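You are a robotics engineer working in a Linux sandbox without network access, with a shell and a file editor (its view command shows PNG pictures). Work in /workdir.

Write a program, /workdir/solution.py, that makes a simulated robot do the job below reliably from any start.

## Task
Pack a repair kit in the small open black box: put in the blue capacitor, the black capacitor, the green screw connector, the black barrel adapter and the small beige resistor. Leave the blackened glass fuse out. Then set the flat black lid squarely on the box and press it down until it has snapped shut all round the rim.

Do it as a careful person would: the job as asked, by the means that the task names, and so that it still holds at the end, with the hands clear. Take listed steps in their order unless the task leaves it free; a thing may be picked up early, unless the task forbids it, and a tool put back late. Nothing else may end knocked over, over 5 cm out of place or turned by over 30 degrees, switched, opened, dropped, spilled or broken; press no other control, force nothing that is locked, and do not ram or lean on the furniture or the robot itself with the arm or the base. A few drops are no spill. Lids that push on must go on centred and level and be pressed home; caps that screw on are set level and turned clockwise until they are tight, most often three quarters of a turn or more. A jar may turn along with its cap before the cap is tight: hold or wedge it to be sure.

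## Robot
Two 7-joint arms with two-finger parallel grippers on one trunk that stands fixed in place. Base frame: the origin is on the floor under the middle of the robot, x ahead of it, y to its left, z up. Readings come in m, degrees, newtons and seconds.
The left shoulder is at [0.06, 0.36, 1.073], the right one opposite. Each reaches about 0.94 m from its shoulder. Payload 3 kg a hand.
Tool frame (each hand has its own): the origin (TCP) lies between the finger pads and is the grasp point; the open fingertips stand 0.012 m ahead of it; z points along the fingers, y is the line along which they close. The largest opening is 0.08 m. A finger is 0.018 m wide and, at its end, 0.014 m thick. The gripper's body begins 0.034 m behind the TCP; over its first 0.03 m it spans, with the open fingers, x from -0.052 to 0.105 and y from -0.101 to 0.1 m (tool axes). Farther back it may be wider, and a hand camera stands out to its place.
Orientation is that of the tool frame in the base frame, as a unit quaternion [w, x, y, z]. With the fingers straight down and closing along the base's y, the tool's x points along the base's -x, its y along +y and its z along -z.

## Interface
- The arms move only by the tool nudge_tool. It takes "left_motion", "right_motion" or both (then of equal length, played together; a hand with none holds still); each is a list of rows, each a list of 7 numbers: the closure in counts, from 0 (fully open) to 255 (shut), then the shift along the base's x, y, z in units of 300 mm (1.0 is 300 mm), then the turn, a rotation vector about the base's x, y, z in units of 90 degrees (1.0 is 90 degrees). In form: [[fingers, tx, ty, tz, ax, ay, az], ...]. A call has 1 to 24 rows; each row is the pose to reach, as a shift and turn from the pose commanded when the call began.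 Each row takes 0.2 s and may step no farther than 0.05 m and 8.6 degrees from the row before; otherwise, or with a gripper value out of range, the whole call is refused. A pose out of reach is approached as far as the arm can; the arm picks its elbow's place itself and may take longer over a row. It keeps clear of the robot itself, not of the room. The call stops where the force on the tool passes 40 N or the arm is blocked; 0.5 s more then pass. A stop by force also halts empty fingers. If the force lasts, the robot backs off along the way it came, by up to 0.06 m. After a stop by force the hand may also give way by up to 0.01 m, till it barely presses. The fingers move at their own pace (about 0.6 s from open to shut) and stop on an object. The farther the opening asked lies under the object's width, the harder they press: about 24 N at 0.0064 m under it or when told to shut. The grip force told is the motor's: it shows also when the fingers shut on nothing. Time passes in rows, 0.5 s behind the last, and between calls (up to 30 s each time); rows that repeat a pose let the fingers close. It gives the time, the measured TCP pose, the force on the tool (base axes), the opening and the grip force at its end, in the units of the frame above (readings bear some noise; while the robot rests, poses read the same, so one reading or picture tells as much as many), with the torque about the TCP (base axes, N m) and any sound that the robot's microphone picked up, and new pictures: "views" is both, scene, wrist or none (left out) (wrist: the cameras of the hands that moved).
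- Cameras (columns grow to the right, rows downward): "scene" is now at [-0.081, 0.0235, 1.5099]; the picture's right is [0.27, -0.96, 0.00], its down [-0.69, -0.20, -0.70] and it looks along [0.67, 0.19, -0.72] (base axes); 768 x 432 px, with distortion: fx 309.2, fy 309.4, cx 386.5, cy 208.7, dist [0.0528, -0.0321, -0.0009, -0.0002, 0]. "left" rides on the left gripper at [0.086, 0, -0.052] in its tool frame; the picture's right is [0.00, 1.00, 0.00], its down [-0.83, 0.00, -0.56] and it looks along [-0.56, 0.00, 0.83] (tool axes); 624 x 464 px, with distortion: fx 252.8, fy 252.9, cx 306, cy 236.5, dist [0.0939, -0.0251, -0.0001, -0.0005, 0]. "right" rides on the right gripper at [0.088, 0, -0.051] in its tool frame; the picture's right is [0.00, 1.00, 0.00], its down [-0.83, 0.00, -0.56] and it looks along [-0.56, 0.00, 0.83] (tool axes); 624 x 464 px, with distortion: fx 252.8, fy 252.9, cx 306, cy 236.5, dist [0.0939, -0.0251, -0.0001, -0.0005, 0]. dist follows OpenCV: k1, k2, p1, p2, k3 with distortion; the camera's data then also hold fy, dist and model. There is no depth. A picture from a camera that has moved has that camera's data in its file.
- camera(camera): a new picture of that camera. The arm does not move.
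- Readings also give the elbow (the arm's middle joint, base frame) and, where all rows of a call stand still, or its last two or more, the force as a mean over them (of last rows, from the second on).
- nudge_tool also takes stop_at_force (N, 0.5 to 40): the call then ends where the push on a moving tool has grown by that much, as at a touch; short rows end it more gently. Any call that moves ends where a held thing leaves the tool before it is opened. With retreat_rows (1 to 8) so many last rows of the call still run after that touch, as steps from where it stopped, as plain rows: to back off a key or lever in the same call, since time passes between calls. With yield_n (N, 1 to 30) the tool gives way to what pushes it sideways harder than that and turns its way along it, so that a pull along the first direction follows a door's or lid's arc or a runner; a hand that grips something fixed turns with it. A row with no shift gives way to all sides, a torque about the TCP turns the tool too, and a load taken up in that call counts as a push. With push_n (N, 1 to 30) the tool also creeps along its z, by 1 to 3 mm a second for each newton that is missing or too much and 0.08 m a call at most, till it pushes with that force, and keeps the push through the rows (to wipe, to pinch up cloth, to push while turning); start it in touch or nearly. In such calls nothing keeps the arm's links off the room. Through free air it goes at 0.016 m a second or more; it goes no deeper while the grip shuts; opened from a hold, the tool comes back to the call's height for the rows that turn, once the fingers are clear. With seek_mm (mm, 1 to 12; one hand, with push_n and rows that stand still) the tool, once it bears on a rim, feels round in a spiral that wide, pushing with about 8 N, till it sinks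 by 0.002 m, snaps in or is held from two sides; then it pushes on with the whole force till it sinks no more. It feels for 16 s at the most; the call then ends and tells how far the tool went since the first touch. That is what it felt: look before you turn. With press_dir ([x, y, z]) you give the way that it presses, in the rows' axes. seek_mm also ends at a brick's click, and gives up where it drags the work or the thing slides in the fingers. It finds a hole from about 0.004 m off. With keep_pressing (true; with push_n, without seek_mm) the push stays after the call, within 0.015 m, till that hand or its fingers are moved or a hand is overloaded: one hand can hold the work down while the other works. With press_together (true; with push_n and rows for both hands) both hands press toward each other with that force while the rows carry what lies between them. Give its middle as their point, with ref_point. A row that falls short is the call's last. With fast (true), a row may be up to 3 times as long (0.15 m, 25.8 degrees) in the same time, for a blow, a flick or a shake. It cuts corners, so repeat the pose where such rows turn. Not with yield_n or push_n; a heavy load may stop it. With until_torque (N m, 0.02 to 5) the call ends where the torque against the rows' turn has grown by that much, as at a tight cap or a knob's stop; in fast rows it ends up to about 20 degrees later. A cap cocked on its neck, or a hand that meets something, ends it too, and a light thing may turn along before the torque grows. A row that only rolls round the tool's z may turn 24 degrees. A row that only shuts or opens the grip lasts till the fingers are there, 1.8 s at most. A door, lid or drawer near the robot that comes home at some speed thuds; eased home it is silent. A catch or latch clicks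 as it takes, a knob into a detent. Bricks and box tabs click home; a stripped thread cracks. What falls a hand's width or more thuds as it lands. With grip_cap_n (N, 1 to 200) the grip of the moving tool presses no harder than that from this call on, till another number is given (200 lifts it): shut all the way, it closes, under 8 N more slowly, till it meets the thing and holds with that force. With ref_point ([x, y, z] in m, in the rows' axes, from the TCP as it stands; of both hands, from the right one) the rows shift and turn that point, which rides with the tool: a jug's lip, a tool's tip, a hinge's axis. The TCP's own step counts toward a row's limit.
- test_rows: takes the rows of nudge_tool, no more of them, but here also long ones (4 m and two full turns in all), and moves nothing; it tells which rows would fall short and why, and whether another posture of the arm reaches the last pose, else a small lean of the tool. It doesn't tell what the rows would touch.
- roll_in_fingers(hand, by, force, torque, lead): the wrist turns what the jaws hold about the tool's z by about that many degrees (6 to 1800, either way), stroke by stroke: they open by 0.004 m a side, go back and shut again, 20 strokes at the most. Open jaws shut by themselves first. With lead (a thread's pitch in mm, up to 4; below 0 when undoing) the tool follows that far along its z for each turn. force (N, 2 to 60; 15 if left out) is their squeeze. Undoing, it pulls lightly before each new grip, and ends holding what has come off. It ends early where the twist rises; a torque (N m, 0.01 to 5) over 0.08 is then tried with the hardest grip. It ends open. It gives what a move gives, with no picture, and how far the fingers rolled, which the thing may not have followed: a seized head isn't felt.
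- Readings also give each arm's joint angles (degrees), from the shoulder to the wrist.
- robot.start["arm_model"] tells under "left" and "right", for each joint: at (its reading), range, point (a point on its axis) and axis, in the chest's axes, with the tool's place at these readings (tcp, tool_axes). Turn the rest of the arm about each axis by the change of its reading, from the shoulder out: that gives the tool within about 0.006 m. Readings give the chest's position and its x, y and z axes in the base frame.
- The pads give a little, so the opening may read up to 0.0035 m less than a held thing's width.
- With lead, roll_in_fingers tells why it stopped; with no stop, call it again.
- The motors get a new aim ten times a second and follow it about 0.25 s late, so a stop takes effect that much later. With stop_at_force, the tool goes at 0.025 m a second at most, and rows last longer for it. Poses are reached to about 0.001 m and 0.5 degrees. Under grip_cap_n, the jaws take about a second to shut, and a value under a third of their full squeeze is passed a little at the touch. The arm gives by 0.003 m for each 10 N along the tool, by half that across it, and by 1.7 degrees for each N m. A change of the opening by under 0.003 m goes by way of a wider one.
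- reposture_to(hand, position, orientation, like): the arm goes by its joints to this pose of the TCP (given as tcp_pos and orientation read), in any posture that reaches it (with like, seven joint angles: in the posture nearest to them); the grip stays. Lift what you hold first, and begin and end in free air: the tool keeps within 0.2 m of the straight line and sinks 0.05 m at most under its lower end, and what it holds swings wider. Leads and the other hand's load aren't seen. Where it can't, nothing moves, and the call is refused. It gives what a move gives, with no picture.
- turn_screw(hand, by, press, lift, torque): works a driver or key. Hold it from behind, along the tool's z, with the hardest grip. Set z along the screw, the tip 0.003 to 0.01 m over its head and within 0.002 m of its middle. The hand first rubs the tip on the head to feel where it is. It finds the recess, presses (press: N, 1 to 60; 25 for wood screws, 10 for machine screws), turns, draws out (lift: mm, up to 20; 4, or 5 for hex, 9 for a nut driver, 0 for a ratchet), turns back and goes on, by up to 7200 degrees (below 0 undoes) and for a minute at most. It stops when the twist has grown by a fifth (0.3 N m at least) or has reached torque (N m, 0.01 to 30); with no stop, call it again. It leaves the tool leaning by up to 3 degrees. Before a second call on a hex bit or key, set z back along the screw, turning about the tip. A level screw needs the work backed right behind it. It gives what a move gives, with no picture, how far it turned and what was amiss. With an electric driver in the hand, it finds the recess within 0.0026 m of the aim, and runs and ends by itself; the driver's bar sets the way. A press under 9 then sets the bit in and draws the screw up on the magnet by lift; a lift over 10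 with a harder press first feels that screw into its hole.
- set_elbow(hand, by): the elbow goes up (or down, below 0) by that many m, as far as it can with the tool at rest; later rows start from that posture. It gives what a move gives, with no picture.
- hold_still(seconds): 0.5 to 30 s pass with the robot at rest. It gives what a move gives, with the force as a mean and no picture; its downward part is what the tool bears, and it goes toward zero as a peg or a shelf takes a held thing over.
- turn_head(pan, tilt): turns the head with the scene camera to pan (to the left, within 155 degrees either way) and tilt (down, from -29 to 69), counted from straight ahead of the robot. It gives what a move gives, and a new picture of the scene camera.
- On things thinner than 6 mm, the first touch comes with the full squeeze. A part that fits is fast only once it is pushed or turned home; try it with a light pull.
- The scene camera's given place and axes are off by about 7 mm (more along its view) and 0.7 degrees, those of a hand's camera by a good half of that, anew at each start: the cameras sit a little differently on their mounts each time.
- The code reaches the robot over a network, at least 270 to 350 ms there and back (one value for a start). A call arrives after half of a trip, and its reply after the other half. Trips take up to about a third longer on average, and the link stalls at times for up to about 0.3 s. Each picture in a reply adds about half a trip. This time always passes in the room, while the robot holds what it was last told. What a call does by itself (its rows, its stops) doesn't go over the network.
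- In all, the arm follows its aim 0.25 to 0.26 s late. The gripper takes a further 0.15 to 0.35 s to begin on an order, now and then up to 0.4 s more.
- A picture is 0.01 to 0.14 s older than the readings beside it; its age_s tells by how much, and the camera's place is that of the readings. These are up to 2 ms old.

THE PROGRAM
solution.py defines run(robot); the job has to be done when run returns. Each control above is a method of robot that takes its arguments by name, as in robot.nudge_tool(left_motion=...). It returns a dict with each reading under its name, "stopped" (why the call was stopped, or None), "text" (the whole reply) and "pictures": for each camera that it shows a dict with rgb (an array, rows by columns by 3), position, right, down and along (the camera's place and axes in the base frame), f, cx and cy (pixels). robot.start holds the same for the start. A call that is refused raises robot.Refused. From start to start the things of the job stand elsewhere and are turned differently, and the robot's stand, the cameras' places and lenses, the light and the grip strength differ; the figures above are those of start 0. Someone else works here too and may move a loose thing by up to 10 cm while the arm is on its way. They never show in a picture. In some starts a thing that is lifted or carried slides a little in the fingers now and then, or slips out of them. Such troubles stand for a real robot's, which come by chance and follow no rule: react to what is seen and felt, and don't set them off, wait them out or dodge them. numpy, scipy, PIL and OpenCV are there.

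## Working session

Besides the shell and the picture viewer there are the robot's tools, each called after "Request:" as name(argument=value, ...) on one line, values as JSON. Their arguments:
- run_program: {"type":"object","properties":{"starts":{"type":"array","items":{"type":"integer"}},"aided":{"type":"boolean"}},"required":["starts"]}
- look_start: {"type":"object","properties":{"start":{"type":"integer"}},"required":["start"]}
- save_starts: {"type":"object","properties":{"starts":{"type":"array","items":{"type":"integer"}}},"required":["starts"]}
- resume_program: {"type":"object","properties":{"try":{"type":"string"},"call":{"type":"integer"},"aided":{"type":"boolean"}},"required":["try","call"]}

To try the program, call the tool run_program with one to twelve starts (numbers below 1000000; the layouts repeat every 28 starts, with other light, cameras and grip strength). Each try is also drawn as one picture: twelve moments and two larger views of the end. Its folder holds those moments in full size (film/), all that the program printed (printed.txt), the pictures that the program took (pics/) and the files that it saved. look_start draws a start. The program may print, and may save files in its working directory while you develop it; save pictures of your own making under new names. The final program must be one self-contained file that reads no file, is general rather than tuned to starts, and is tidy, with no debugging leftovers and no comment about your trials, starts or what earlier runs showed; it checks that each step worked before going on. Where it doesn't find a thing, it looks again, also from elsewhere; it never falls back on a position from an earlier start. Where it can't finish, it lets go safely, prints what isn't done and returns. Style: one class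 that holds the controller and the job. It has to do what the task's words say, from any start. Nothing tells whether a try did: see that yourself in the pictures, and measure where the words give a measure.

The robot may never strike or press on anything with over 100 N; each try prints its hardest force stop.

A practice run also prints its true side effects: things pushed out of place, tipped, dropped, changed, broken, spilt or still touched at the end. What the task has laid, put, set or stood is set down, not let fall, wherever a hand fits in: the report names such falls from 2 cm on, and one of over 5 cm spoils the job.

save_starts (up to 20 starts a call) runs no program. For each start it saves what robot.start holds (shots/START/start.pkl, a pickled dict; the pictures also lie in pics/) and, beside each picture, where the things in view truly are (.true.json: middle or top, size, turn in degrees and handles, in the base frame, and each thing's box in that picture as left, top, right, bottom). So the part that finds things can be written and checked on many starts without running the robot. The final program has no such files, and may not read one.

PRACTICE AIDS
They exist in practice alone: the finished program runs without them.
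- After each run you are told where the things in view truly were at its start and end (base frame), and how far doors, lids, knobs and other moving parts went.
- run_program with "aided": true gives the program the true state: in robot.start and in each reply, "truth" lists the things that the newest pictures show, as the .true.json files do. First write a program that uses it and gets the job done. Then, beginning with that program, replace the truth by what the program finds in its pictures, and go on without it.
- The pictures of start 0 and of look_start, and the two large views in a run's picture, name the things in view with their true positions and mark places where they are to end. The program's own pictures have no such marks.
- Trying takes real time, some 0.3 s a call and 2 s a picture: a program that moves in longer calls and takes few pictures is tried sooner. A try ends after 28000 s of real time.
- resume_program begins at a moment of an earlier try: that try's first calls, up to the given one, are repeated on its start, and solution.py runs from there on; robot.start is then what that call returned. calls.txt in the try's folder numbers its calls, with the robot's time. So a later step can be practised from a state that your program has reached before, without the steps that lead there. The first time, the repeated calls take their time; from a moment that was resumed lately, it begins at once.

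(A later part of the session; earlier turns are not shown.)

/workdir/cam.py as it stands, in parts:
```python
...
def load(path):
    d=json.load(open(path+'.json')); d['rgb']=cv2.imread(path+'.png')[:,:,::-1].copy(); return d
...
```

View /workdir/tmp/a.png

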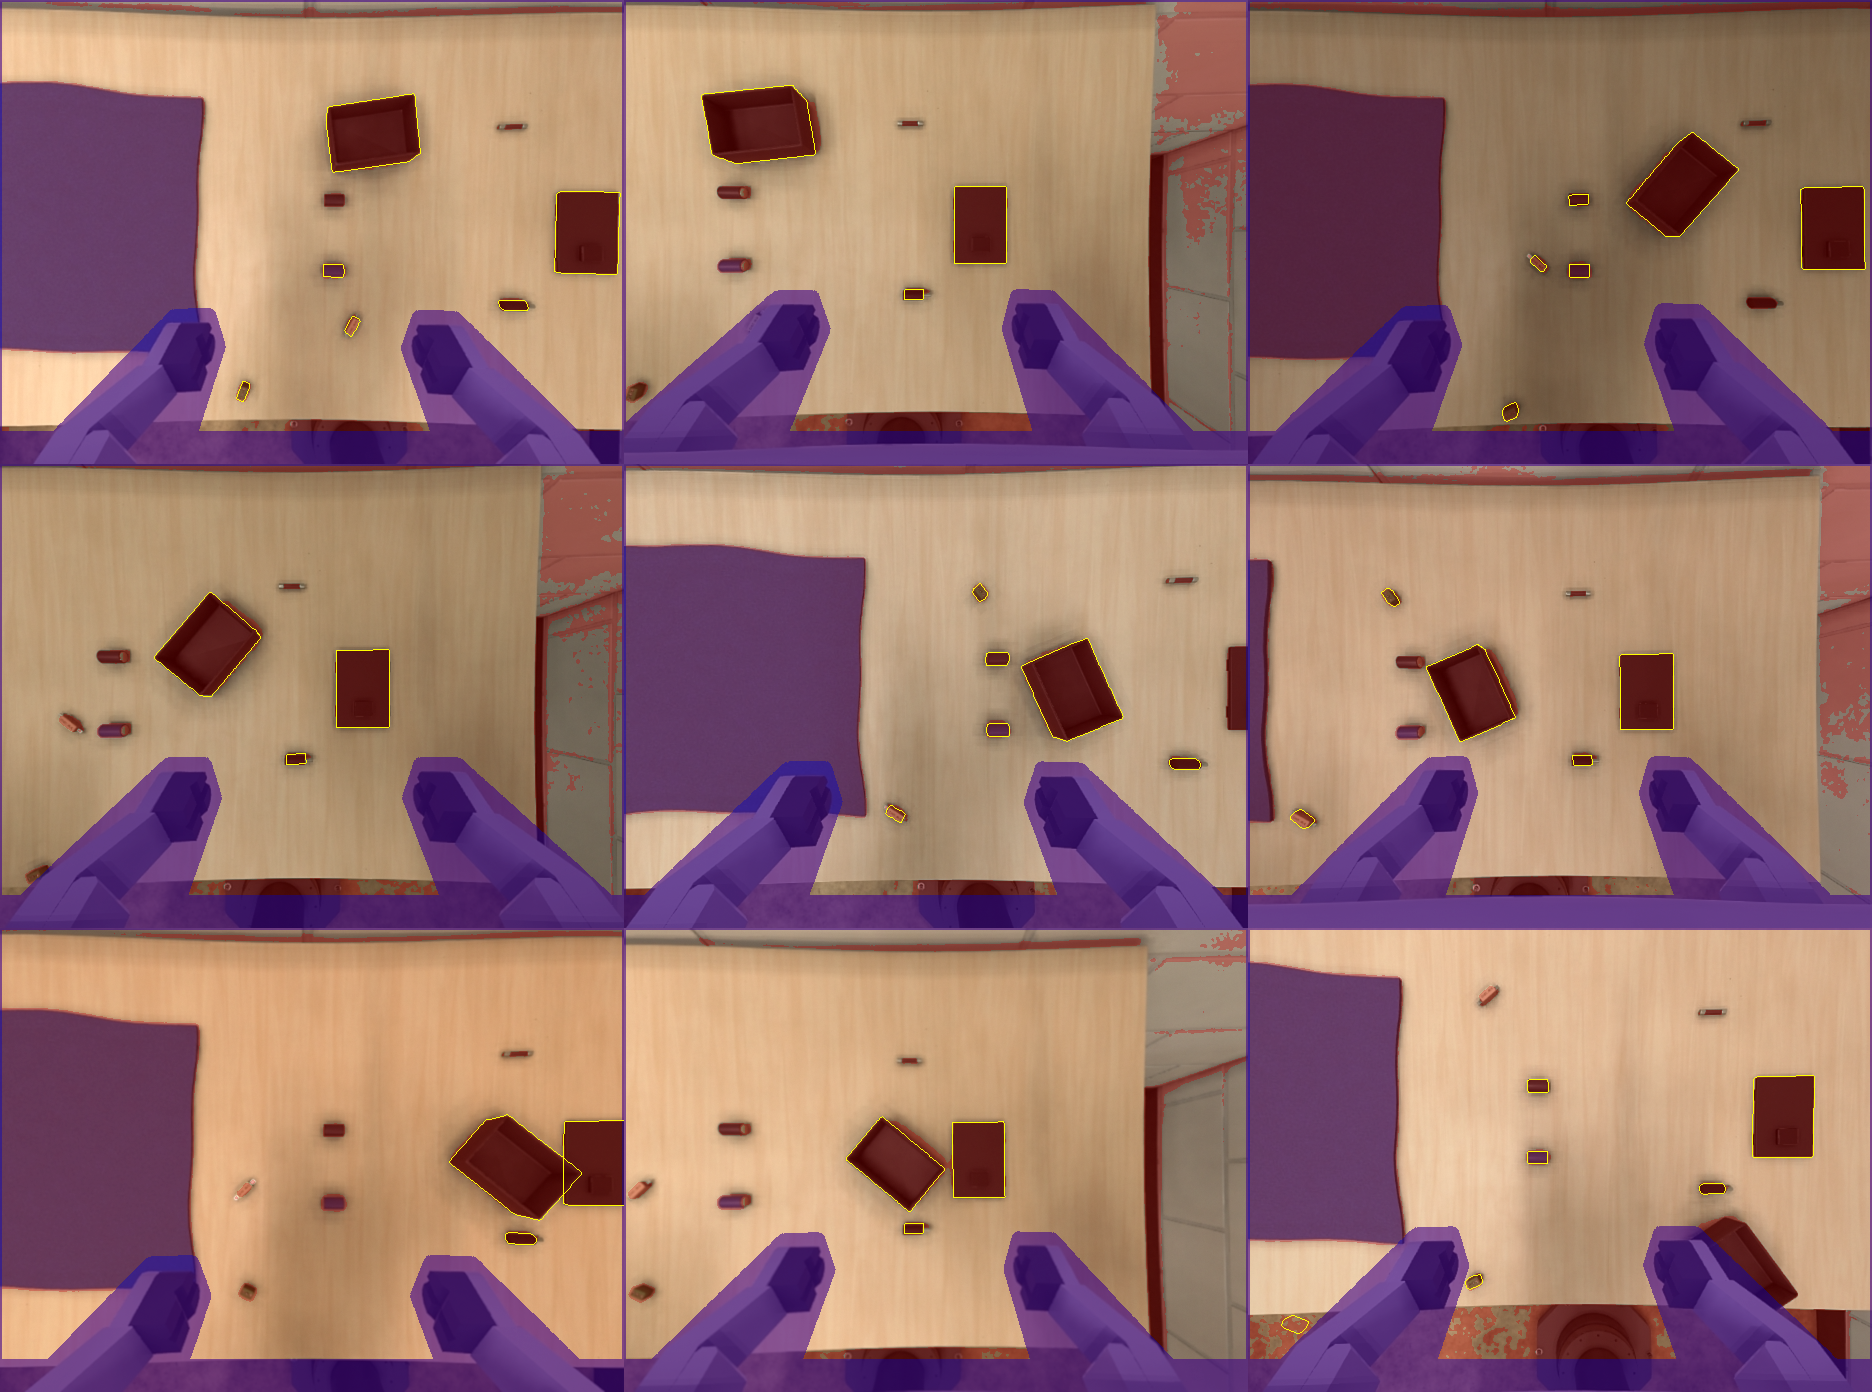

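```bash
cd /workdir && ls && cat src/00_head.py src/10_geo.py
```

```text
base.py
cal1.py
cal2.py
cal3.py
cam.py
dump.py
e1.py
e10.py
e11.py
e2.py
e3.py
e4.py
e5.py
e6.py
e7.py
e8.py
e9.py
mont.py
off.py
p1.py
p2.py
pics
runs
sheet.py
shots
solution.py
src
start0
tmp
truth.py
"""Pack the repair kit into the project box and snap the lid shut."""

from itertools import product
from types import SimpleNamespace as Record

import cv2
import numpy as np
from scipy import ndimage
from scipy.optimize import linear_sum_assignment
from scipy.spatial.transform import Rotation


class KitPacker:
    """Finds the things with the hand cameras, packs the box and closes it.

    Lengths are in metres and angles in degrees. A pose is [x, y, z, yaw, pitch, roll]; at zero
    angles the fingers point down and the camera is on the robot's side. A thing lies at
    [x, y, z, yaw], where z is its underside and its own x runs along its length.
    """

    PARTS = ("blue capacitor", "black capacitor", "screw connector", "barrel adapter", "resistor")
    # size: length, width and height of the body; span: the length that leads or a tip may take.
    SHAPES = {
        "blue capacitor": Record(colour="blue", size=(0.025, 0.016, 0.016), span=0.025, round=True),
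        "black capacitor": Record(colour="black", size=(0.025, 0.016, 0.016), span=0.025, round=True),
        "screw connector": Record(colour="green", size=(0.016, 0.010, 0.011), span=0.016, round=False),
        "barrel adapter": Record(colour="black", size=(0.024, 0.013, 0.013), span=0.046, round=True),
        "resistor": Record(colour="beige", size=(0.022, 0.009, 0.009), span=0.034, round=False),
        "fuse": Record(colour="black", size=(0.020, 0.006, 0.006), span=0.034, round=True),
        "box": Record(colour=None, size=(0.0994, 0.0674, 0.033), span=0.100, round=False),
        "lid": Record(colour=None, size=(0.0994, 0.0674, 0.0042), span=0.100, round=False),
    }
    WALL, FLOOR = 0.0025, 0.004
    KNOB = Record(x=-0.025, size=(0.018, 0.023), top=0.009)

    UP = np.array([0.0, 0.0, 1.0])
    FINGERS_DOWN = np.diag([-1.0, 1.0, -1.0])
    OPEN, TIP = 0.08, 0.012
    # Corners of a pad as its camera sees them: tool axes, y counted from the pad's face.
    PAD = np.array([[9, 9.5, 9], [9, -1.1, 8.8], [-4, 0.5, 11.5], [-9, 0.8, 10.5], [-9, 0.7, -0.6],
                    [-9, 0.5, -5.9], [-9, 8.6, -6.3], [9, 9.7, -5.6]]) / 1000
    # Tool z and the finger's thickness there.
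    FINGER = ((0.012, 0.014), (0.003, 0.0152), (-0.006, 0.0165), (-0.011, 0.0185),
              (-0.016, 0.0213), (-0.025, 0.025), (-0.034, 0.029))

    # ------------------------------------------------------------------ geometry

    @staticmethod
    def turn(yaw, pitch=0.0, roll=0.0):
        """Rotation matrix from degrees about z, then the new y, then the new x."""
        angles = np.stack(np.broadcast_arrays(yaw, pitch, roll), axis=-1)
        return Rotation.from_euler("ZYX", angles, degrees=True).as_matrix()

    @staticmethod
    def cuboid(xs, ys, zs):
        """All combinations of the given coordinates, as points."""
        return np.array(list(product(xs, ys, zs)), float)

    @staticmethod
    def project(view, points):
        """Pixels of base-frame points."""
        q = (points - view.eye) @ view.axes
        n = q[..., :2] / np.maximum(q[..., 2:], 1e-3)
        k1, k2, p1, p2, k3 = view.dist
        r2 = np.minimum((n * n).sum(-1, keepdims=True), 2.6)
        n = (n * (1 + r2 * (k1 + r2 * (k2 + r2 * k3)) + 2 * (n @ [p2, p1])[..., None])
             + r2 * [p2, p1])
        return n * view.lens.diagonal()[:2] + view.lens[:2, 2]

    @staticmethod
    def unproject(view, pixels, z):
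        """Points at height z that the pixels show."""
        flat = np.asarray(pixels, float).reshape(-1, 1, 2)
        n = cv2.undistortPoints(flat, view.lens, view.dist)[:, 0]
        rays = np.c_[n, np.ones(len(n))] @ view.axes.T
        return view.eye + rays * ((z - view.eye[2]) / np.minimum(rays[:, 2:], -1e-3))

    @staticmethod
    def outline(view, points, spacing=0.003):
        """Points along the outline of a convex body as a view sees it, and their directions."""
        q = (points - view.eye) @ view.axes
        flat = q[:, :2] / np.maximum(q[:, 2:], 1e-3)
        ring = points[cv2.convexHull(flat.astype(np.float32), returnPoints=False)[:, 0]]
        spots, ways = [], []
        for a, b in zip(ring, np.roll(ring, -1, 0)):
            length = np.linalg.norm(b - a)
            count = max(1, round(length / spacing))
            spots.append(a + np.outer((np.arange(count) + 0.5) / count, b - a))
            ways.append(np.tile((b - a) / length, (count, 1)))
        return np.vstack(spots), np.vstack(ways)

    def silhouette(self, view, points, grow=0):
        """Mask of the pixels that a convex body covers, grown by some pixels."""
        mask = np.zeros(view.grey.shape, np.uint8)
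        if ((points - view.eye) @ view.axes[:, 2]).min() > 0.005:
            ring = self.project(view, self.outline(view, points, 0.001)[0])
            ring = np.round(np.clip(ring, -2000, 2000) * 16).astype(np.int32)
            cv2.fillPoly(mask, [ring], 1, shift=4)
            if grow:
                cv2.polylines(mask, [ring], True, 1, 2 * grow, shift=4)
        return mask > 0

    @staticmethod
    def sample(image, pixels, outside=0.0):
        """Values of a picture at fractional pixels."""
        return ndimage.map_coordinates(image.astype(np.float32, copy=False),
                                       np.moveaxis(pixels[..., ::-1], -1, 0), order=1, cval=outside)

    def edges(self, view, points, reach, spacing):
        """Look across a dark body's expected outline for its edge in the picture.

        Gives the outline points that are in plain view, their outward directions in the
        picture, the edge pixels, and which of those are true edges.
        """
        spots, ways = self.outline(view, points, spacing)
        at = self.project(view, spots)
        along = self.project(view, spots + 1e-4 * ways) - at
        out = along[:, ::-1] * [1, -1] / (np.linalg.norm(along, axis=1, keepdims=True) + 1e-12)
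        clear = self.sample(view.hidden, at, 1.0) + self.sample(view.hidden, at + 3 * out, 1.0) == 0
        spots, at, out = spots[clear], at[clear], out[clear]
        steps = np.arange(-reach - 2.5, reach + 2.6, 0.5)
        line = self.sample(view.grey, at[:, None] + steps[:, None] * out[:, None], np.nan)
        rise = np.nan_to_num(line[:, 6:-4] - line[:, 4:-6])
        leaves_dark = line[:, :-10] < 0.6 * line[:, 10:]
        peak = np.argmax(rise * leaves_dark, 1).clip(1, rise.shape[1] - 2)
        rows = np.arange(len(at))
        a, b, c = rise[rows, peak - 1], rise[rows, peak], rise[rows, peak + 1]
        shift = steps[peak + 5] + 0.25 * np.clip((a - c) / np.minimum(a - 2 * b + c, -1e-6), -2, 2)
        found = at + shift[:, None] * out
        true = (leaves_dark[rows, peak] & (line[rows, peak + 10] > 0.45 * view.bright)
                & (self.sample(view.hidden, found, 1.0) == 0))
        return spots, out, found, true

    def align(self, sights, pivot, freedom, reaches=(12, 6, 3, 2), spacing=0.003):
        """Move dark convex bodies as one until their outlines lie on the edges seen.

        sights: pairs of a view and a body's corners. freedom: how far the shift (m) and the
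        turn about the pivot (rad) may be expected to go. Gives the turn, the shift and, for
        each sight, whether each visible outline point lies on an edge.
        """
        def moved(points, x):
            return Rotation.from_rotvec(x[3:]).apply(points - pivot) + pivot + x[:3]

        freedom = np.maximum(freedom, 1e-7)
        x, hits = np.zeros(6), []
        for reach in reaches:
            seen = []
            for view, body in sights:
                spots, out, found, true = self.edges(view, moved(body, x), reach, spacing)
                spots = Rotation.from_rotvec(-x[3:]).apply(spots - pivot - x[:3]) + pivot
                seen.append((view, spots, out, found, true))

            def gaps(y):
                return np.concatenate([((self.project(v, moved(s, y)) - f) * o).sum(1)
                                       for v, s, o, f, _ in seen])

            true = np.concatenate([s[4] for s in seen])
            gap = gaps(x)
            slope = np.array([gaps(x + 1e-6 * e) - gap for e in np.eye(6)]).T * 1e6 * freedom
            step = np.zeros(6)
            for _ in range(8):
                weight = 2 * true / (1 + ((gap + slope @ step) / (0.25 * reach)) ** 2)
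                step = -np.linalg.solve(slope.T * weight @ slope + np.eye(6),
                                        slope.T * weight @ gap + x / freedom)
            x = x + step * freedom
            hits = true & (np.abs(gap + slope @ step) < 1.3)
        return Rotation.from_rotvec(x[3:]).as_matrix(), x[:3], hits
```

```bash
cd /workdir && cat src/20_see.py && cat off.py p2.py truth.py sheet.py
```

```text
    # ------------------------------------------------------------------ seeing

    def body(self, name, length=None):
        """Points that span a thing's body, in its own frame."""
        shape = self.SHAPES[name]
        ends, (_, width, height) = np.array([-0.5, 0.5]) * (length or shape.size[0]), shape.size
        if not shape.round:
            return self.cuboid(ends, (-width / 2, width / 2), (0, height))
        return np.array([[x, np.cos(a) * width / 2, (1 + np.sin(a)) * height / 2]
                         for x in ends for a in np.radians(range(0, 360, 30))])

    def placed(self, points, place):
        """Points of a thing's own frame in the base frame."""
        return points @ self.turn(place[3]).T + place[:3]

    def fingers(self, opening):
        """Points all through each of the two fingers, in the tool frame."""
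        one = np.vstack([self.cuboid(np.linspace(-0.009, 0.009, 4),
                                     opening / 2 + np.linspace(0, thickness, 4), [z])
                         for z, thickness in self.FINGER])
        return np.array([one, one * [1, -1, 1]])

    def make_view(self, hand, picture):
        """A hand camera's picture with its corrected place and its colours sorted."""
        arm = self.arms[hand]
        tool = self.camera_axes(picture) @ arm.given_axes.T
        tcp = picture["position"] - tool @ arm.given_eye
        colours = cv2.GaussianBlur(picture["rgb"].astype(np.float32), (0, 0), 0.7)
        view = Record(tool=tool, tcp=tcp, eye=tcp + tool @ arm.eye, axes=tool @ arm.axes,
                      dist=np.array(picture["dist"]), grey=colours.mean(2),
                      lens=np.array([[picture["f"], 0, picture["cx"]],
                                     [0, picture["fy"], picture["cy"]], [0, 0, 1]]))
        view.hidden = np.ones(view.grey.shape, bool)
        view.hidden[2:int(picture["cy"] + 0.77 * picture["fy"]), 2:-2] = False
        for finger in self.fingers(arm.width - 0.002):
            view.hidden |= self.silhouette(view, finger * [1.2, 1, 1] @ tool.T + tcp, 4)
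        self.sort_colours(view, colours)
        return view

    @staticmethod
    def camera_axes(picture):
        """A picture's right, down and viewing direction as a rotation matrix."""
        axes = np.array([picture["right"], picture["down"], picture["along"]]).T
        return Rotation.from_matrix(axes).as_matrix()

    @staticmethod
    def sort_colours(view, colours):
        """Mark the wood, and the colours of the things as they differ from the wood."""
        logs = np.log(cv2.GaussianBlur(colours, (0, 0), 0.7) + 8)
        slopes = np.diff(logs, axis=2)
        warm = (slopes.max(2) < -0.04) & ~view.hidden
        if warm.mean() < 0.02:
            raise RuntimeError("the table is not in view")
        view.bright = np.percentile(view.grey[warm], 70)
        warm &= view.grey > 0.55 * view.bright
        usual = np.median(slopes[warm], axis=0)
        tint = slopes[..., 0] - slopes[..., 1] * usual[0] / usual[1]
        view.wood = warm & (np.abs(slopes.sum(2) / usual.sum() - 1) < 0.5) & (np.abs(tint) < 0.05)
        weight = view.wood + np.float32(1e-3)
        light = (cv2.blur(weight * np.where(view.wood, view.grey, view.bright), (61, 61))
                 / cv2.blur(weight, (61, 61)))
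        red, green, blue = np.moveaxis(colours, 2, 0) / light
        masks = {"blue": (blue - red > 0.05) & (blue > 1.25 * green),
                 "green": (green - red > 0.02) & (tint > 0.15)}
        plain = ~ndimage.binary_dilation(masks["blue"] | masks["green"], iterations=3)
        masks["beige"] = (tint > 0.055) & (green > 0.35) & plain
        plain &= ~ndimage.binary_dilation(ndimage.binary_opening(masks["beige"]), iterations=3)
        view.dark = view.grey < 0.45 * light
        view.masks = dict(masks, black=view.dark & plain)

    def calibrate(self, hand, views):
        """Correct a camera's mount from where it sees the open pads; tell whether that worked."""
        view = Record(**vars(views[-1]))
        view.grey = np.max([v.grey for v in views], axis=0)
        view.hidden = np.zeros_like(view.hidden)
        arm = self.arms[hand]
        pad = self.PAD + [0, arm.width / 2, 0]
        pads = [(view, pad * [1, side, 1] @ view.tool.T + view.tcp) for side in (1, -1)]
        turn, shift, hits = self.align(pads, view.eye, [0.005] * 3 + [0.004] * 3,
                                       (24, 16, 10, 6, 3, 2, 2), 0.0005)
        if hits.mean() < 0.75:
            return False
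        arm.eye = (view.eye - shift @ turn - view.tcp) @ view.tool
        arm.axes = view.tool.T @ turn.T @ view.axes
        return True

    def estimate_table(self, views):
        """The height at which two views of the table agree best."""
        middle = np.mean([v.eye + 0.45 * v.axes[:, 2] for v in views], axis=0)
        span = np.arange(-0.2, 0.2, 0.004)
        grid = self.cuboid(middle[0] + span, middle[1] + span, [0])
        logs = [np.log(v.grey + 20) for v in views]
        details = [np.where(v.hidden, 0, cv2.GaussianBlur(log, (0, 0), 2.5) - cv2.blur(log, (31, 31)))
                   for v, log in zip(views, logs)]
        heights = min(v.tcp[2] for v in views) - np.arange(0.08, 0.45, 0.003)

        def agreement(z):
            a, b = (self.sample(d, self.project(v, grid + z * self.UP)) for v, d in zip(views, details))
            return a @ b / (np.linalg.norm(a) * np.linalg.norm(b) + 1e-6)

        return max(heights, key=agreement)

    def fit_slab(self, view, name, place, reaches=(16, 8, 4, 2), loose=0.01):
        """Fit the box or the lid to the edges near a place: the place, and the share that fits."""
        corners = self.placed(self.body(name), place)
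        top = place[:3] + self.SHAPES[name].size[2] * self.UP
        turn, shift, hits = self.align([(view, corners)], top,
                                       [loose, loose, 0.0003, 0, 0, 10 * loose], reaches)
        fitted = place + [*shift[:2], 0, np.degrees(np.arctan2(turn[1, 0], turn[0, 0]))]
        return fitted, hits.sum() / max(len(hits), 0.6 * len(self.outline(view, corners)[0]))

    def find_slab(self, view, name, base):
        """The best match for the box or the lid with its underside at a height: place and share."""
        length, width, height = self.SHAPES[name].size
        cell = 0.003
        span = np.arange(-1.3, 1.3, cell / (view.eye[2] - base)) * (view.eye[2] - base)
        grid = self.cuboid(view.eye[0] + span, view.eye[1] + span, [base + 0.8 * height])
        signs = np.where(view.hidden, 0, view.masks["black"] * 2.0 - 1)
        plan = self.sample(signs, self.project(view, grid)).reshape(len(span), -1)
        patch = self.cuboid(*[np.arange(-24, 25) * cell] * 2, [0])
        yaws, scores = np.arange(0, 180, 6), []
        for yaw in yaws:
            beyond = (np.abs(patch @ self.turn(yaw))[:, :2] - [length / 2, width / 2]).max(1)
            kernel = np.select([beyond < 0, beyond < 0.009], [1.0, -1.0]).reshape(49, 49)
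            scores.append(cv2.filter2D(plan, -1, kernel / np.abs(kernel).sum(),
                                       borderType=cv2.BORDER_CONSTANT).ravel())
        best, turned = np.max(scores, 0), yaws[np.argmax(scores, 0)]
        fits = [(None, 0.0)]
        for _ in range(3):
            k = best.argmax()
            if best[k] > 0.4:
                fits.append(self.fit_slab(view, name, np.r_[grid[k, :2], base, turned[k]]))
            best[np.linalg.norm(grid - grid[k], axis=1) < 0.06] = 0
        return max(fits, key=lambda fit: fit[1])

    def fit_part(self, view, name, contour):
        """The place where a small thing would show this contour, and the misfit of its size."""
        level = self.table + self.SHAPES[name].size[2] / 2
        angles, yaws = np.radians(np.arange(0, 180, 10)), np.arange(0, 180, 2.0)
        ways = np.array([np.cos(angles), np.sin(angles)])
        seen = self.unproject(view, contour, level)[:, :2] @ ways
        middle = 2 * (ways @ (seen.max(0) + seen.min(0)) / 2) / len(angles)
        bodies = self.body(name) @ self.turn(yaws).transpose(0, 2, 1) + [*middle, self.table]
        rays = bodies - view.eye
        shown = (view.eye + rays * (level - view.eye[2]) / rays[..., 2:])[..., :2] @ ways
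        pixel = (view.eye[2] - level) / view.lens[0, 0]
        misfit = np.sqrt(np.mean((np.ptp(shown, axis=1) - np.ptp(seen, axis=0) - pixel / 2) ** 2, 1))
        k = misfit.argmin()
        middle = 2 * middle - ways @ (shown[k].max(0) + shown[k].min(0)) / len(angles)
        return np.r_[middle, self.table, yaws[k]], misfit[k]

    def find_parts(self, view, covered):
        """Places of the small things that lie on the wood in plain view."""
        found = {}
        rim = ndimage.binary_dilation(view.hidden)
        for colour, mask in view.masks.items():
            names = [name for name, shape in self.SHAPES.items() if shape.colour == colour]
            mask = ndimage.binary_opening(ndimage.binary_closing(mask) & ~covered)
            contours, _ = cv2.findContours(mask.astype(np.uint8), cv2.RETR_EXTERNAL, cv2.CHAIN_APPROX_NONE)
            fits = []
            for contour in (c[:, 0] for c in contours if 12 < len(c) < 400):
                around = contour + 1.5 * (contour - contour.mean(0))
                if not rim[contour[:, 1], contour[:, 0]].any() and self.sample(view.wood, around).mean() > 0.4:
                    fits.append([self.fit_part(view, name, contour) for name in names])
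            if fits:
                limit = 0.003 if colour == "black" else 0.005
                misfits = np.minimum([[misfit for _, misfit in row] for row in fits], limit)
                found.update({names[k]: fits[row][k][0] for row, k in zip(*linear_sum_assignment(misfits))
                              if misfits[row, k] < limit})
        return found

    def scan(self, view):
        """Places of all the things that a view shows on the table."""
        fits = {name: self.find_slab(view, name, self.table) for name in ("box", "lid")}
        found, covered = {}, np.zeros_like(view.hidden)
        for name in sorted(fits, key=lambda name: -fits[name][1]):
            place, share = fits[name]
            if share > 0.65 and all(np.linalg.norm((place - p)[:2]) > 0.06 for p in found.values()):
                found[name] = place
                covered |= self.silhouette(view, self.placed(self.body(name), place), 2)
        return dict(found, **self.find_parts(view, covered))

import glob,pickle,time,sys
exec(''.join(open(f).read() for f in sorted(glob.glob('/workdir/src/[012]*.py'))))
TN={'barrel adapter':'barrel adapter','project box':'box','project box lid':'lid','screw connector':'screw connector','small resistor':'resistor','blackened fuse':'fuse'}
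def mkp(S):
    k=KitPacker.__new__(KitPacker); k.arms={}; k.table=0.74
    for h in ('left','right'):
        p=S['pictures'][h]; q=S[h+'_orientation']; R=Rotation.from_quat([*q[1:],q[0]]).as_matrix()
        a=Record(given_axes=R.T@k.camera_axes(p),given_eye=(p['position']-S[h+'_tcp_pos'])@R,width=0.08,load=None); a.eye=a.given_eye; a.axes=a.given_axes; k.arms[h]=a
    return k
def errs(found,truth):
    o={}
    for n,p in found.items():
        c=[t for t in truth if TN.get(t['name'])==n or (t['name']=='capacitor' and 'capacitor' in n)]
        if not c: o[n]=None; continue
        t=min(c,key=lambda t:np.linalg.norm(t['centre'][:2]-p[:2])); y=t['yaw']+(90 if t['tilt']==90 else 0)
        o[n]=np.r_[(p[:2]-t['centre'][:2])*1000,(p[3]-y+90)%180-90]
    return o
from off import *
hs=[]
for i in range(28):
    S=pickle.load(open(f'shots/{i}/start.pkl','rb')); k=mkp(S); t=time.time()
    hs.append(k.estimate_table([k.make_view(h,S['pictures'][h]) for h in k.arms]))
print(np.round(hs,3),time.time()-t)
ims=[]
for d in sorted(glob.glob('runs/008_*')):
    S=pickle.load(open('shots/'+d.split('start')[1]+'/start.pkl','rb')); k=mkp(S); L=pickle.load(open(d+'/log.pkl','rb'))
    for h in k.arms:
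        R=[r for r in L if r['hand']==h and r['tag'] in('high','survey')]; k.arms[h].width=R[0]['width']
        ok=k.calibrate(h,[k.make_view(h,r['pic']) for r in R])
        t=time.time(); v=k.make_view(h,R[1]['pic']); f=k.scan(v); e=errs(f,R[1]['truth'])
        print(d[-7:],h[0],ok,round(time.time()-t,2),' '.join(n[:5]+(':??' if x is None else ':%.0f,%.0f,%.0f'%tuple(x)) for n,x in sorted(e.items())))
        im=R[1]['pic']['rgb'][...,::-1].copy(); im[~v.wood]=im[~v.wood]*0.7+[0,0,60]; im[v.hidden]=im[v.hidden]*0.6+[80,0,0]
        for n,p in f.items():
            cv2.polylines(im,[np.round(k.project(v,k.outline(v,k.placed(k.body(n),p))[0])).astype(np.int32)],True,(0,255,255),1)
        ims.append(im)
cv2.imwrite('tmp/a.png',np.vstack([np.hstack(ims[i:i+3]) for i in (0,3,6)]))
import json,glob,numpy as np
def layout(i):
    th={}
    for f in glob.glob(f'shots/{i}/pics/*.true.json'):
        for t in json.load(open(f))['things']:
            if 'size' in t: th[(t['name'],tuple(t['centre']))]=t
    o={}
    for k in sorted(th):
        n={'barrel adapter':'adapter','capacitor':'blue','project box':'box','project box lid':'lid','screw connector':'connector','small resistor':'resistor','blackened fuse':'fuse'}[k[0]]
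        if n=='blue' and n in o: n='black'
        o[n]=th[k]
    return o
if __name__=='__main__':
  for i in range(28):
    o=layout(i); s=f'{i:2d} '
    for n in ('box','lid','blue','black','connector','adapter','resistor'):
        c=np.array(o[n]['centre'][:2]); s+=f"{n[:4]} {np.hypot(*(c-[.06,.36]))*1000:.0f}/{np.hypot(*(c-[.06,-.36]))*1000:.0f} "
    c=np.array(o['box']['centre'][:2]); y=o['box']['yaw']
    print(s,'boxyaw rel L %.0f R %.0f'%tuple((y-np.degrees(np.arctan2(c[1]-sy,c[0]-.06))+90)%180-90 for sy in (.36,-.36)))
import sys,cv2,numpy as np,glob,os
# sheet.py out cols scale gamma files...
out=sys.argv[1]; cols=int(sys.argv[2]); sc=float(sys.argv[3]); gam=float(sys.argv[4]); fs=sys.argv[5:]
ims=[]
for f in fs:
    im=cv2.imread(f); im=cv2.resize(im,(int(624*sc),int(464*sc)),interpolation=cv2.INTER_AREA if sc<1 else cv2.INTER_CUBIC)
    im=(255*(im/255.)**gam).astype(np.uint8)
    cv2.putText(im,os.path.basename(f)[:-4],(5,18),0,0.55,(0,255,255),1); ims.append(im)
while len(ims)%cols: ims.append(np.zeros_like(ims[0]))
cv2.imwrite(out,np.vstack([np.hstack(ims[r:r+cols]) for r in range(0,len(ims),cols)]))
```

```bash
cd /workdir && cat base.py e11.py && ls runs && python3 -c "
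import pickle
S=pickle.load(open('shots/0/start.pkl','rb'))
for k,v in S.items():
    if k not in('pictures','arm_model'): print(k,repr(v)[:200])
print(S['pictures']['left'].keys())
print(S['arm_model']['left'])
"
```

```text
import numpy as np, cv2, pickle
from scipy.spatial.transform import Rotation as Rot
def toolR(yaw,tilt=0,az=0):
    R=Rot.from_euler('z',yaw,degrees=True)*Rot.from_quat([0,1,0,0])
    a=np.radians(az)
    return Rot.from_rotvec(np.radians(tilt)*np.array([np.sin(a),-np.cos(a),0]))*R
class B:
    def __init__(s,robot):
        s.r=robot; s.last=robot.start; s.g={'left':0,'right':0}; s.log=[]
    def pose(s,h):
        q=s.last[h+'_orientation']
        return np.array(s.last[h+'_tcp_pos']),Rot.from_quat([q[1],q[2],q[3],q[0]])
    def rows(s,h,p,R,g=None,step=0.04,n=None):
        p0,R0=s.pose(h); d=np.array(p)-p0; rv=(R*R0.inv()).as_rotvec()
        if n is None: n=max(1,int(np.ceil(max(np.linalg.norm(d)/step,np.degrees(np.linalg.norm(rv))/8))))
        if g is not None: s.g[h]=g
        return [[s.g[h],*map(float,d*k/n/0.3),*map(float,rv*k/n/(np.pi/2))] for k in range(1,n+1)]
    def move(s,h,p,R,g=None,step=0.04,**kw):
        while True:
            rows=s.rows(h,p,R,g,step)
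            s.last=s.r.nudge_tool(**{h+'_motion':rows[:24]},**kw)
            if len(rows)<=24 or s.last['stopped']: break
        p1,R1=s.pose(h)
        print('move',h,np.round(p,4),'err',np.round((p1-p)*1000,1),round(np.degrees((R1*R.inv()).magnitude()),2),str(s.last["stopped"])[:60],s.last[h+"_joint angles"][3],s.last[h+'_ft_force'])
        return s.last
    def grip(s,h,g,**kw):
        s.g[h]=g
        s.last=s.r.nudge_tool(**{h+'_motion':[[g,0,0,0,0,0,0]]},**kw)
        print('grip',g,s.last[h+'_gripper_width'],s.last[h+'_grip_force'],s.last['stopped'])
    def shot(s,h):
        r=s.r.camera(camera=h); s.log.append((h,r)); return r
    def save(s):
        pickle.dump(s.log,open('log.pkl','wb'))
    def th(s,name,cam='scene'):
        r=s.r.camera(camera=cam)
        o=[t for t in r['truth'] if t['name']==name] if isinstance(r['truth'],list) else r['truth']
        print('truth',[(t['centre'],t['yaw'],t['tilt'],t['foot_top_z']) for t in o]); return o
    def extra(s):
        keys=('clock','left_','right_','chest','head')
        print("    >>",[l[:200] for l in s.last["text"].split("\n") if not l.startswith(keys+("right joints","left joints","stopped"))])
import io,contextlib
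def run(robot):
  out=[]
  with contextlib.redirect_stdout(io.StringIO()):
    b=B(robot); Z=np.array([0,0,1.]); h='right'
    nt=robot.nudge_tool
    def heard(r,tag=''):
        hl=[l for l in r['text'].split('\n') if 'heard' in l]
        if hl: out.append(('HEARD',tag,hl,r['right_tcp_pos'][2],r['right_ft_force'][2]))
        if r['stopped'] and 'stop_at' not in tag: out.append(('STOP',r['stopped'],r['right_tcp_pos'],r['right_joint angles'],r['clock']))
        return r
    class W:
        def __getattr__(s,k): return getattr(robot,k)
        def nudge_tool(s,**k): return heard(nt(**k),str([x for x in k if x!='right_motion']))
    b.r=W()
    b.move('left',[0.5,0.42,0.98],toolR(0))
    b.move(h,[0.62,-0.1,0.9],toolR(60),g=130); b.move(h,[0.7,-0.05,0.88],toolR(120))
    def th(n):
        t=b.th(n,'scene') or b.th(n,h)
        return np.array(t[0]['centre'])*[1,1,0],t[0]['yaw'],t[0]
    def U(y): return np.array([np.cos(np.radians(y)),np.sin(np.radians(y)),0])
    def exact(p,R,**k):
        b.move(h,p,R,**k); b.last=robot.hold_still(seconds=0.5); b.move(h,p,R); b.last=robot.hold_still(seconds=0.5)
    def rel():
        lc,ly,lt=th('project box lid'); bc,by,bt=th('project box')
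        return round(float((lc-bc)@U(by)*1000),1),round(float((lc-bc)@U(by+90)*1000),1),(ly-by+90)%180-90,lt['centre'][2]
    rng=np.random.default_rng(int(robot.start['pictures']['right']['f']*10)); err=np.r_[rng.uniform(-2,2,2),0]/1000; dy=rng.uniform(-2,2)
    lc,ly,lt=th('project box lid'); z=0.7562
    ty=ly
    k=lc-0.025*U(ly)
    b.move(h,k+0.84*Z,toolR(ty),g=130)
    lc,ly,lt=th('project box lid'); k=lc-0.025*U(ly)
    exact(k+0.82*Z,toolR(ty)); exact(k+z*Z,toolR(ty),step=0.015); b.grip(h,255)
    p0,R0=b.pose(h); off=R0.inv().apply(lc-p0*[1,1,0]); 
    b.move(h,p0*[1,1,0]+0.805*Z,R0)
    bc,by,_=th('project box'); d=(by-ly+45)%180-45
    R=toolR(ty+d+dy); p=bc-R.apply(off)*[1,1,0]
    b.move(h,(p+p0*[1,1,0])/2+0.805*Z,toolR(ty+d/2))
    b.move(h,p+0.805*Z,R); bc,by,_=th('project box'); p=bc-R.apply(off)*[1,1,0]+err
    exact(p+0.797*Z,R); out.append((np.round(err[:2]*1000,1),'above',rel()))
    b.move(h,p+0.785*Z,R,step=0.0006,stop_at_force=2); out.append(('set',b.pose(h)[0][2],rel())); zs=[]
    for f in (8,16,24):
        b.last=b.r.nudge_tool(right_motion=[[255,0,0,0,0,0,0]]*8,push_n=f); zs.append((round(b.last['right_ft_force'][2]),float(b.pose(h)[0][2])))
    out.append((zs,rel()))
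    b.move(h,b.pose(h)[0]+0.014*Z,b.pose(h)[1],step=0.003); out.append((b.last['right_ft_force'],b.pose(h)[0][2]))
    b.grip(h,130); b.move(h,p+0.82*Z,R); bc,by,_=th('project box')
    q=bc+0.02*U(ly+d)
    b.move(h,q+0.805*Z,R,g=255); b.move(h,q+0.795*Z,R); b.move(h,q+0.783*Z,R,step=0.001,stop_at_force=2); zs=[b.pose(h)[0][2]]
    b.last=b.r.nudge_tool(right_motion=[[255,0,0,0,0,0,0]]*8,push_n=20); zs.append(b.pose(h)[0][2])
    b.move(h,b.pose(h)[0]+0.05*Z,R); out.append(('end',*zs,rel()))
  for o in out: print(*o)
003_start0
004_start19
005_start47
006_start22
007_start4
008_start1
008_start11
008_start13
008_start16
008_start24
008_start26
008_start3
008_start5
008_start7
008_start8
009_start26
010_start14
010_start16
010_start17
010_start20
010_start4
010_start8
011_start14
011_start16
011_start17
011_start20
011_start4
011_start8
012_start14
012_start17
012_start20
012_start4
012_start8
013_start32
013_start36
013_start4
013_start42
013_start45
013_start60
013_start64
013_start8
014_start32
014_start4
014_start42
014_start45
014_start60
014_start64
014_start8
stopped None
text 'clock: 0.0\nleft_tcp_pos: [0.4994, 0.2286, 1.0497]\nleft_orientation: [0.0, 0.0, 1.0, 0.0]\nleft_ft_force: [-0.8, 0.7, -0.4]\nleft_ft_torque: [0.02, -0.01, 0.03]\nleft_gripper_width: 0.08\nleft_grip_
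clock 0.0
left_tcp_pos [0.4994, 0.2286, 1.0497]
left_orientation [0.0, 0.0, 1.0, 0.0]
left_ft_force [-0.8, 0.7, -0.4]
left_ft_torque [0.02, -0.01, 0.03]
left_gripper_width 0.08
left_grip_force 0.1
left_joint angles [8.6, -13.9, 7.8, 137.2, 2.2, 56.6, 14.9]
left_elbow [0.0613, 0.3475, 1.4005]
right_tcp_pos [0.5002, -0.2107, 0.9943]
right_orientation [0.0, 0.0, 1.0, 0.0]
right_ft_force [0.4, -0.1, -0.4]
right_ft_torque [0.0, 0.0, -0.01]
right_gripper_width 0.0802
right_grip_force 0.0
right_joint angles [13.4, -8.3, 5.3, 140.3, 1.0, 47.9, 17.9]
right_elbow [0.0942, -0.3451, 1.3971]
chest position [-0.0, 0.0001, 1.0731]
chest axes [[1.0, 0.0, 0.0], [0.0, 1.0, 0.0], [0.0, 0.0, 1.0]]
head pan, tilt [15.8, 45.9]
dict_keys(['position', 'right', 'down', 'along', 'f', 'cx', 'cy', 'fy', 'dist', 'model', 'age_s', 'rgb'])
{'at': [8.57, -13.91, 7.79, 137.23, 2.23, 56.59, 14.9], 'range': [[-164.0, 164.0], [-99.0, 99.0], [-164.0, 164.0], [6.0, 174.0], [-164.0, 164.0], [-33.0, 179.0], [-209.0, 119.0]], 'point': [[0.06, 0.36, 0.0], [0.06, 0.36, 0.0], [-0.0151, 0.3713, 0.3067], [0.0617, 0.3484, 0.3264], [0.4145, 0.2513, 0.1837], [0.4145, 0.2513, 0.1837], [0.4995, 0.2287, 0.0767]], 'axis': [[0.0, 0.0, -1.0], [0.1489, 0.9888, 0.0], [0.2378, -0.0358, -0.9707], [0.2776, 0.9601, 0.0326], [-0.8066, 0.2145, 0.5508], [0.2571, 0.9664, 0.0001], [0.0001, -0.0001, 1.0]], 'slides': [False, False, False, False, False, False, False], 'tcp': [0.4995, 0.2287, -0.0233], 'tool_axes': [[-1.0, -0.0001, 0.0001], [-0.0001, 1.0, 0.0001], [-0.0001, 0.0001, -1.0]]}
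```

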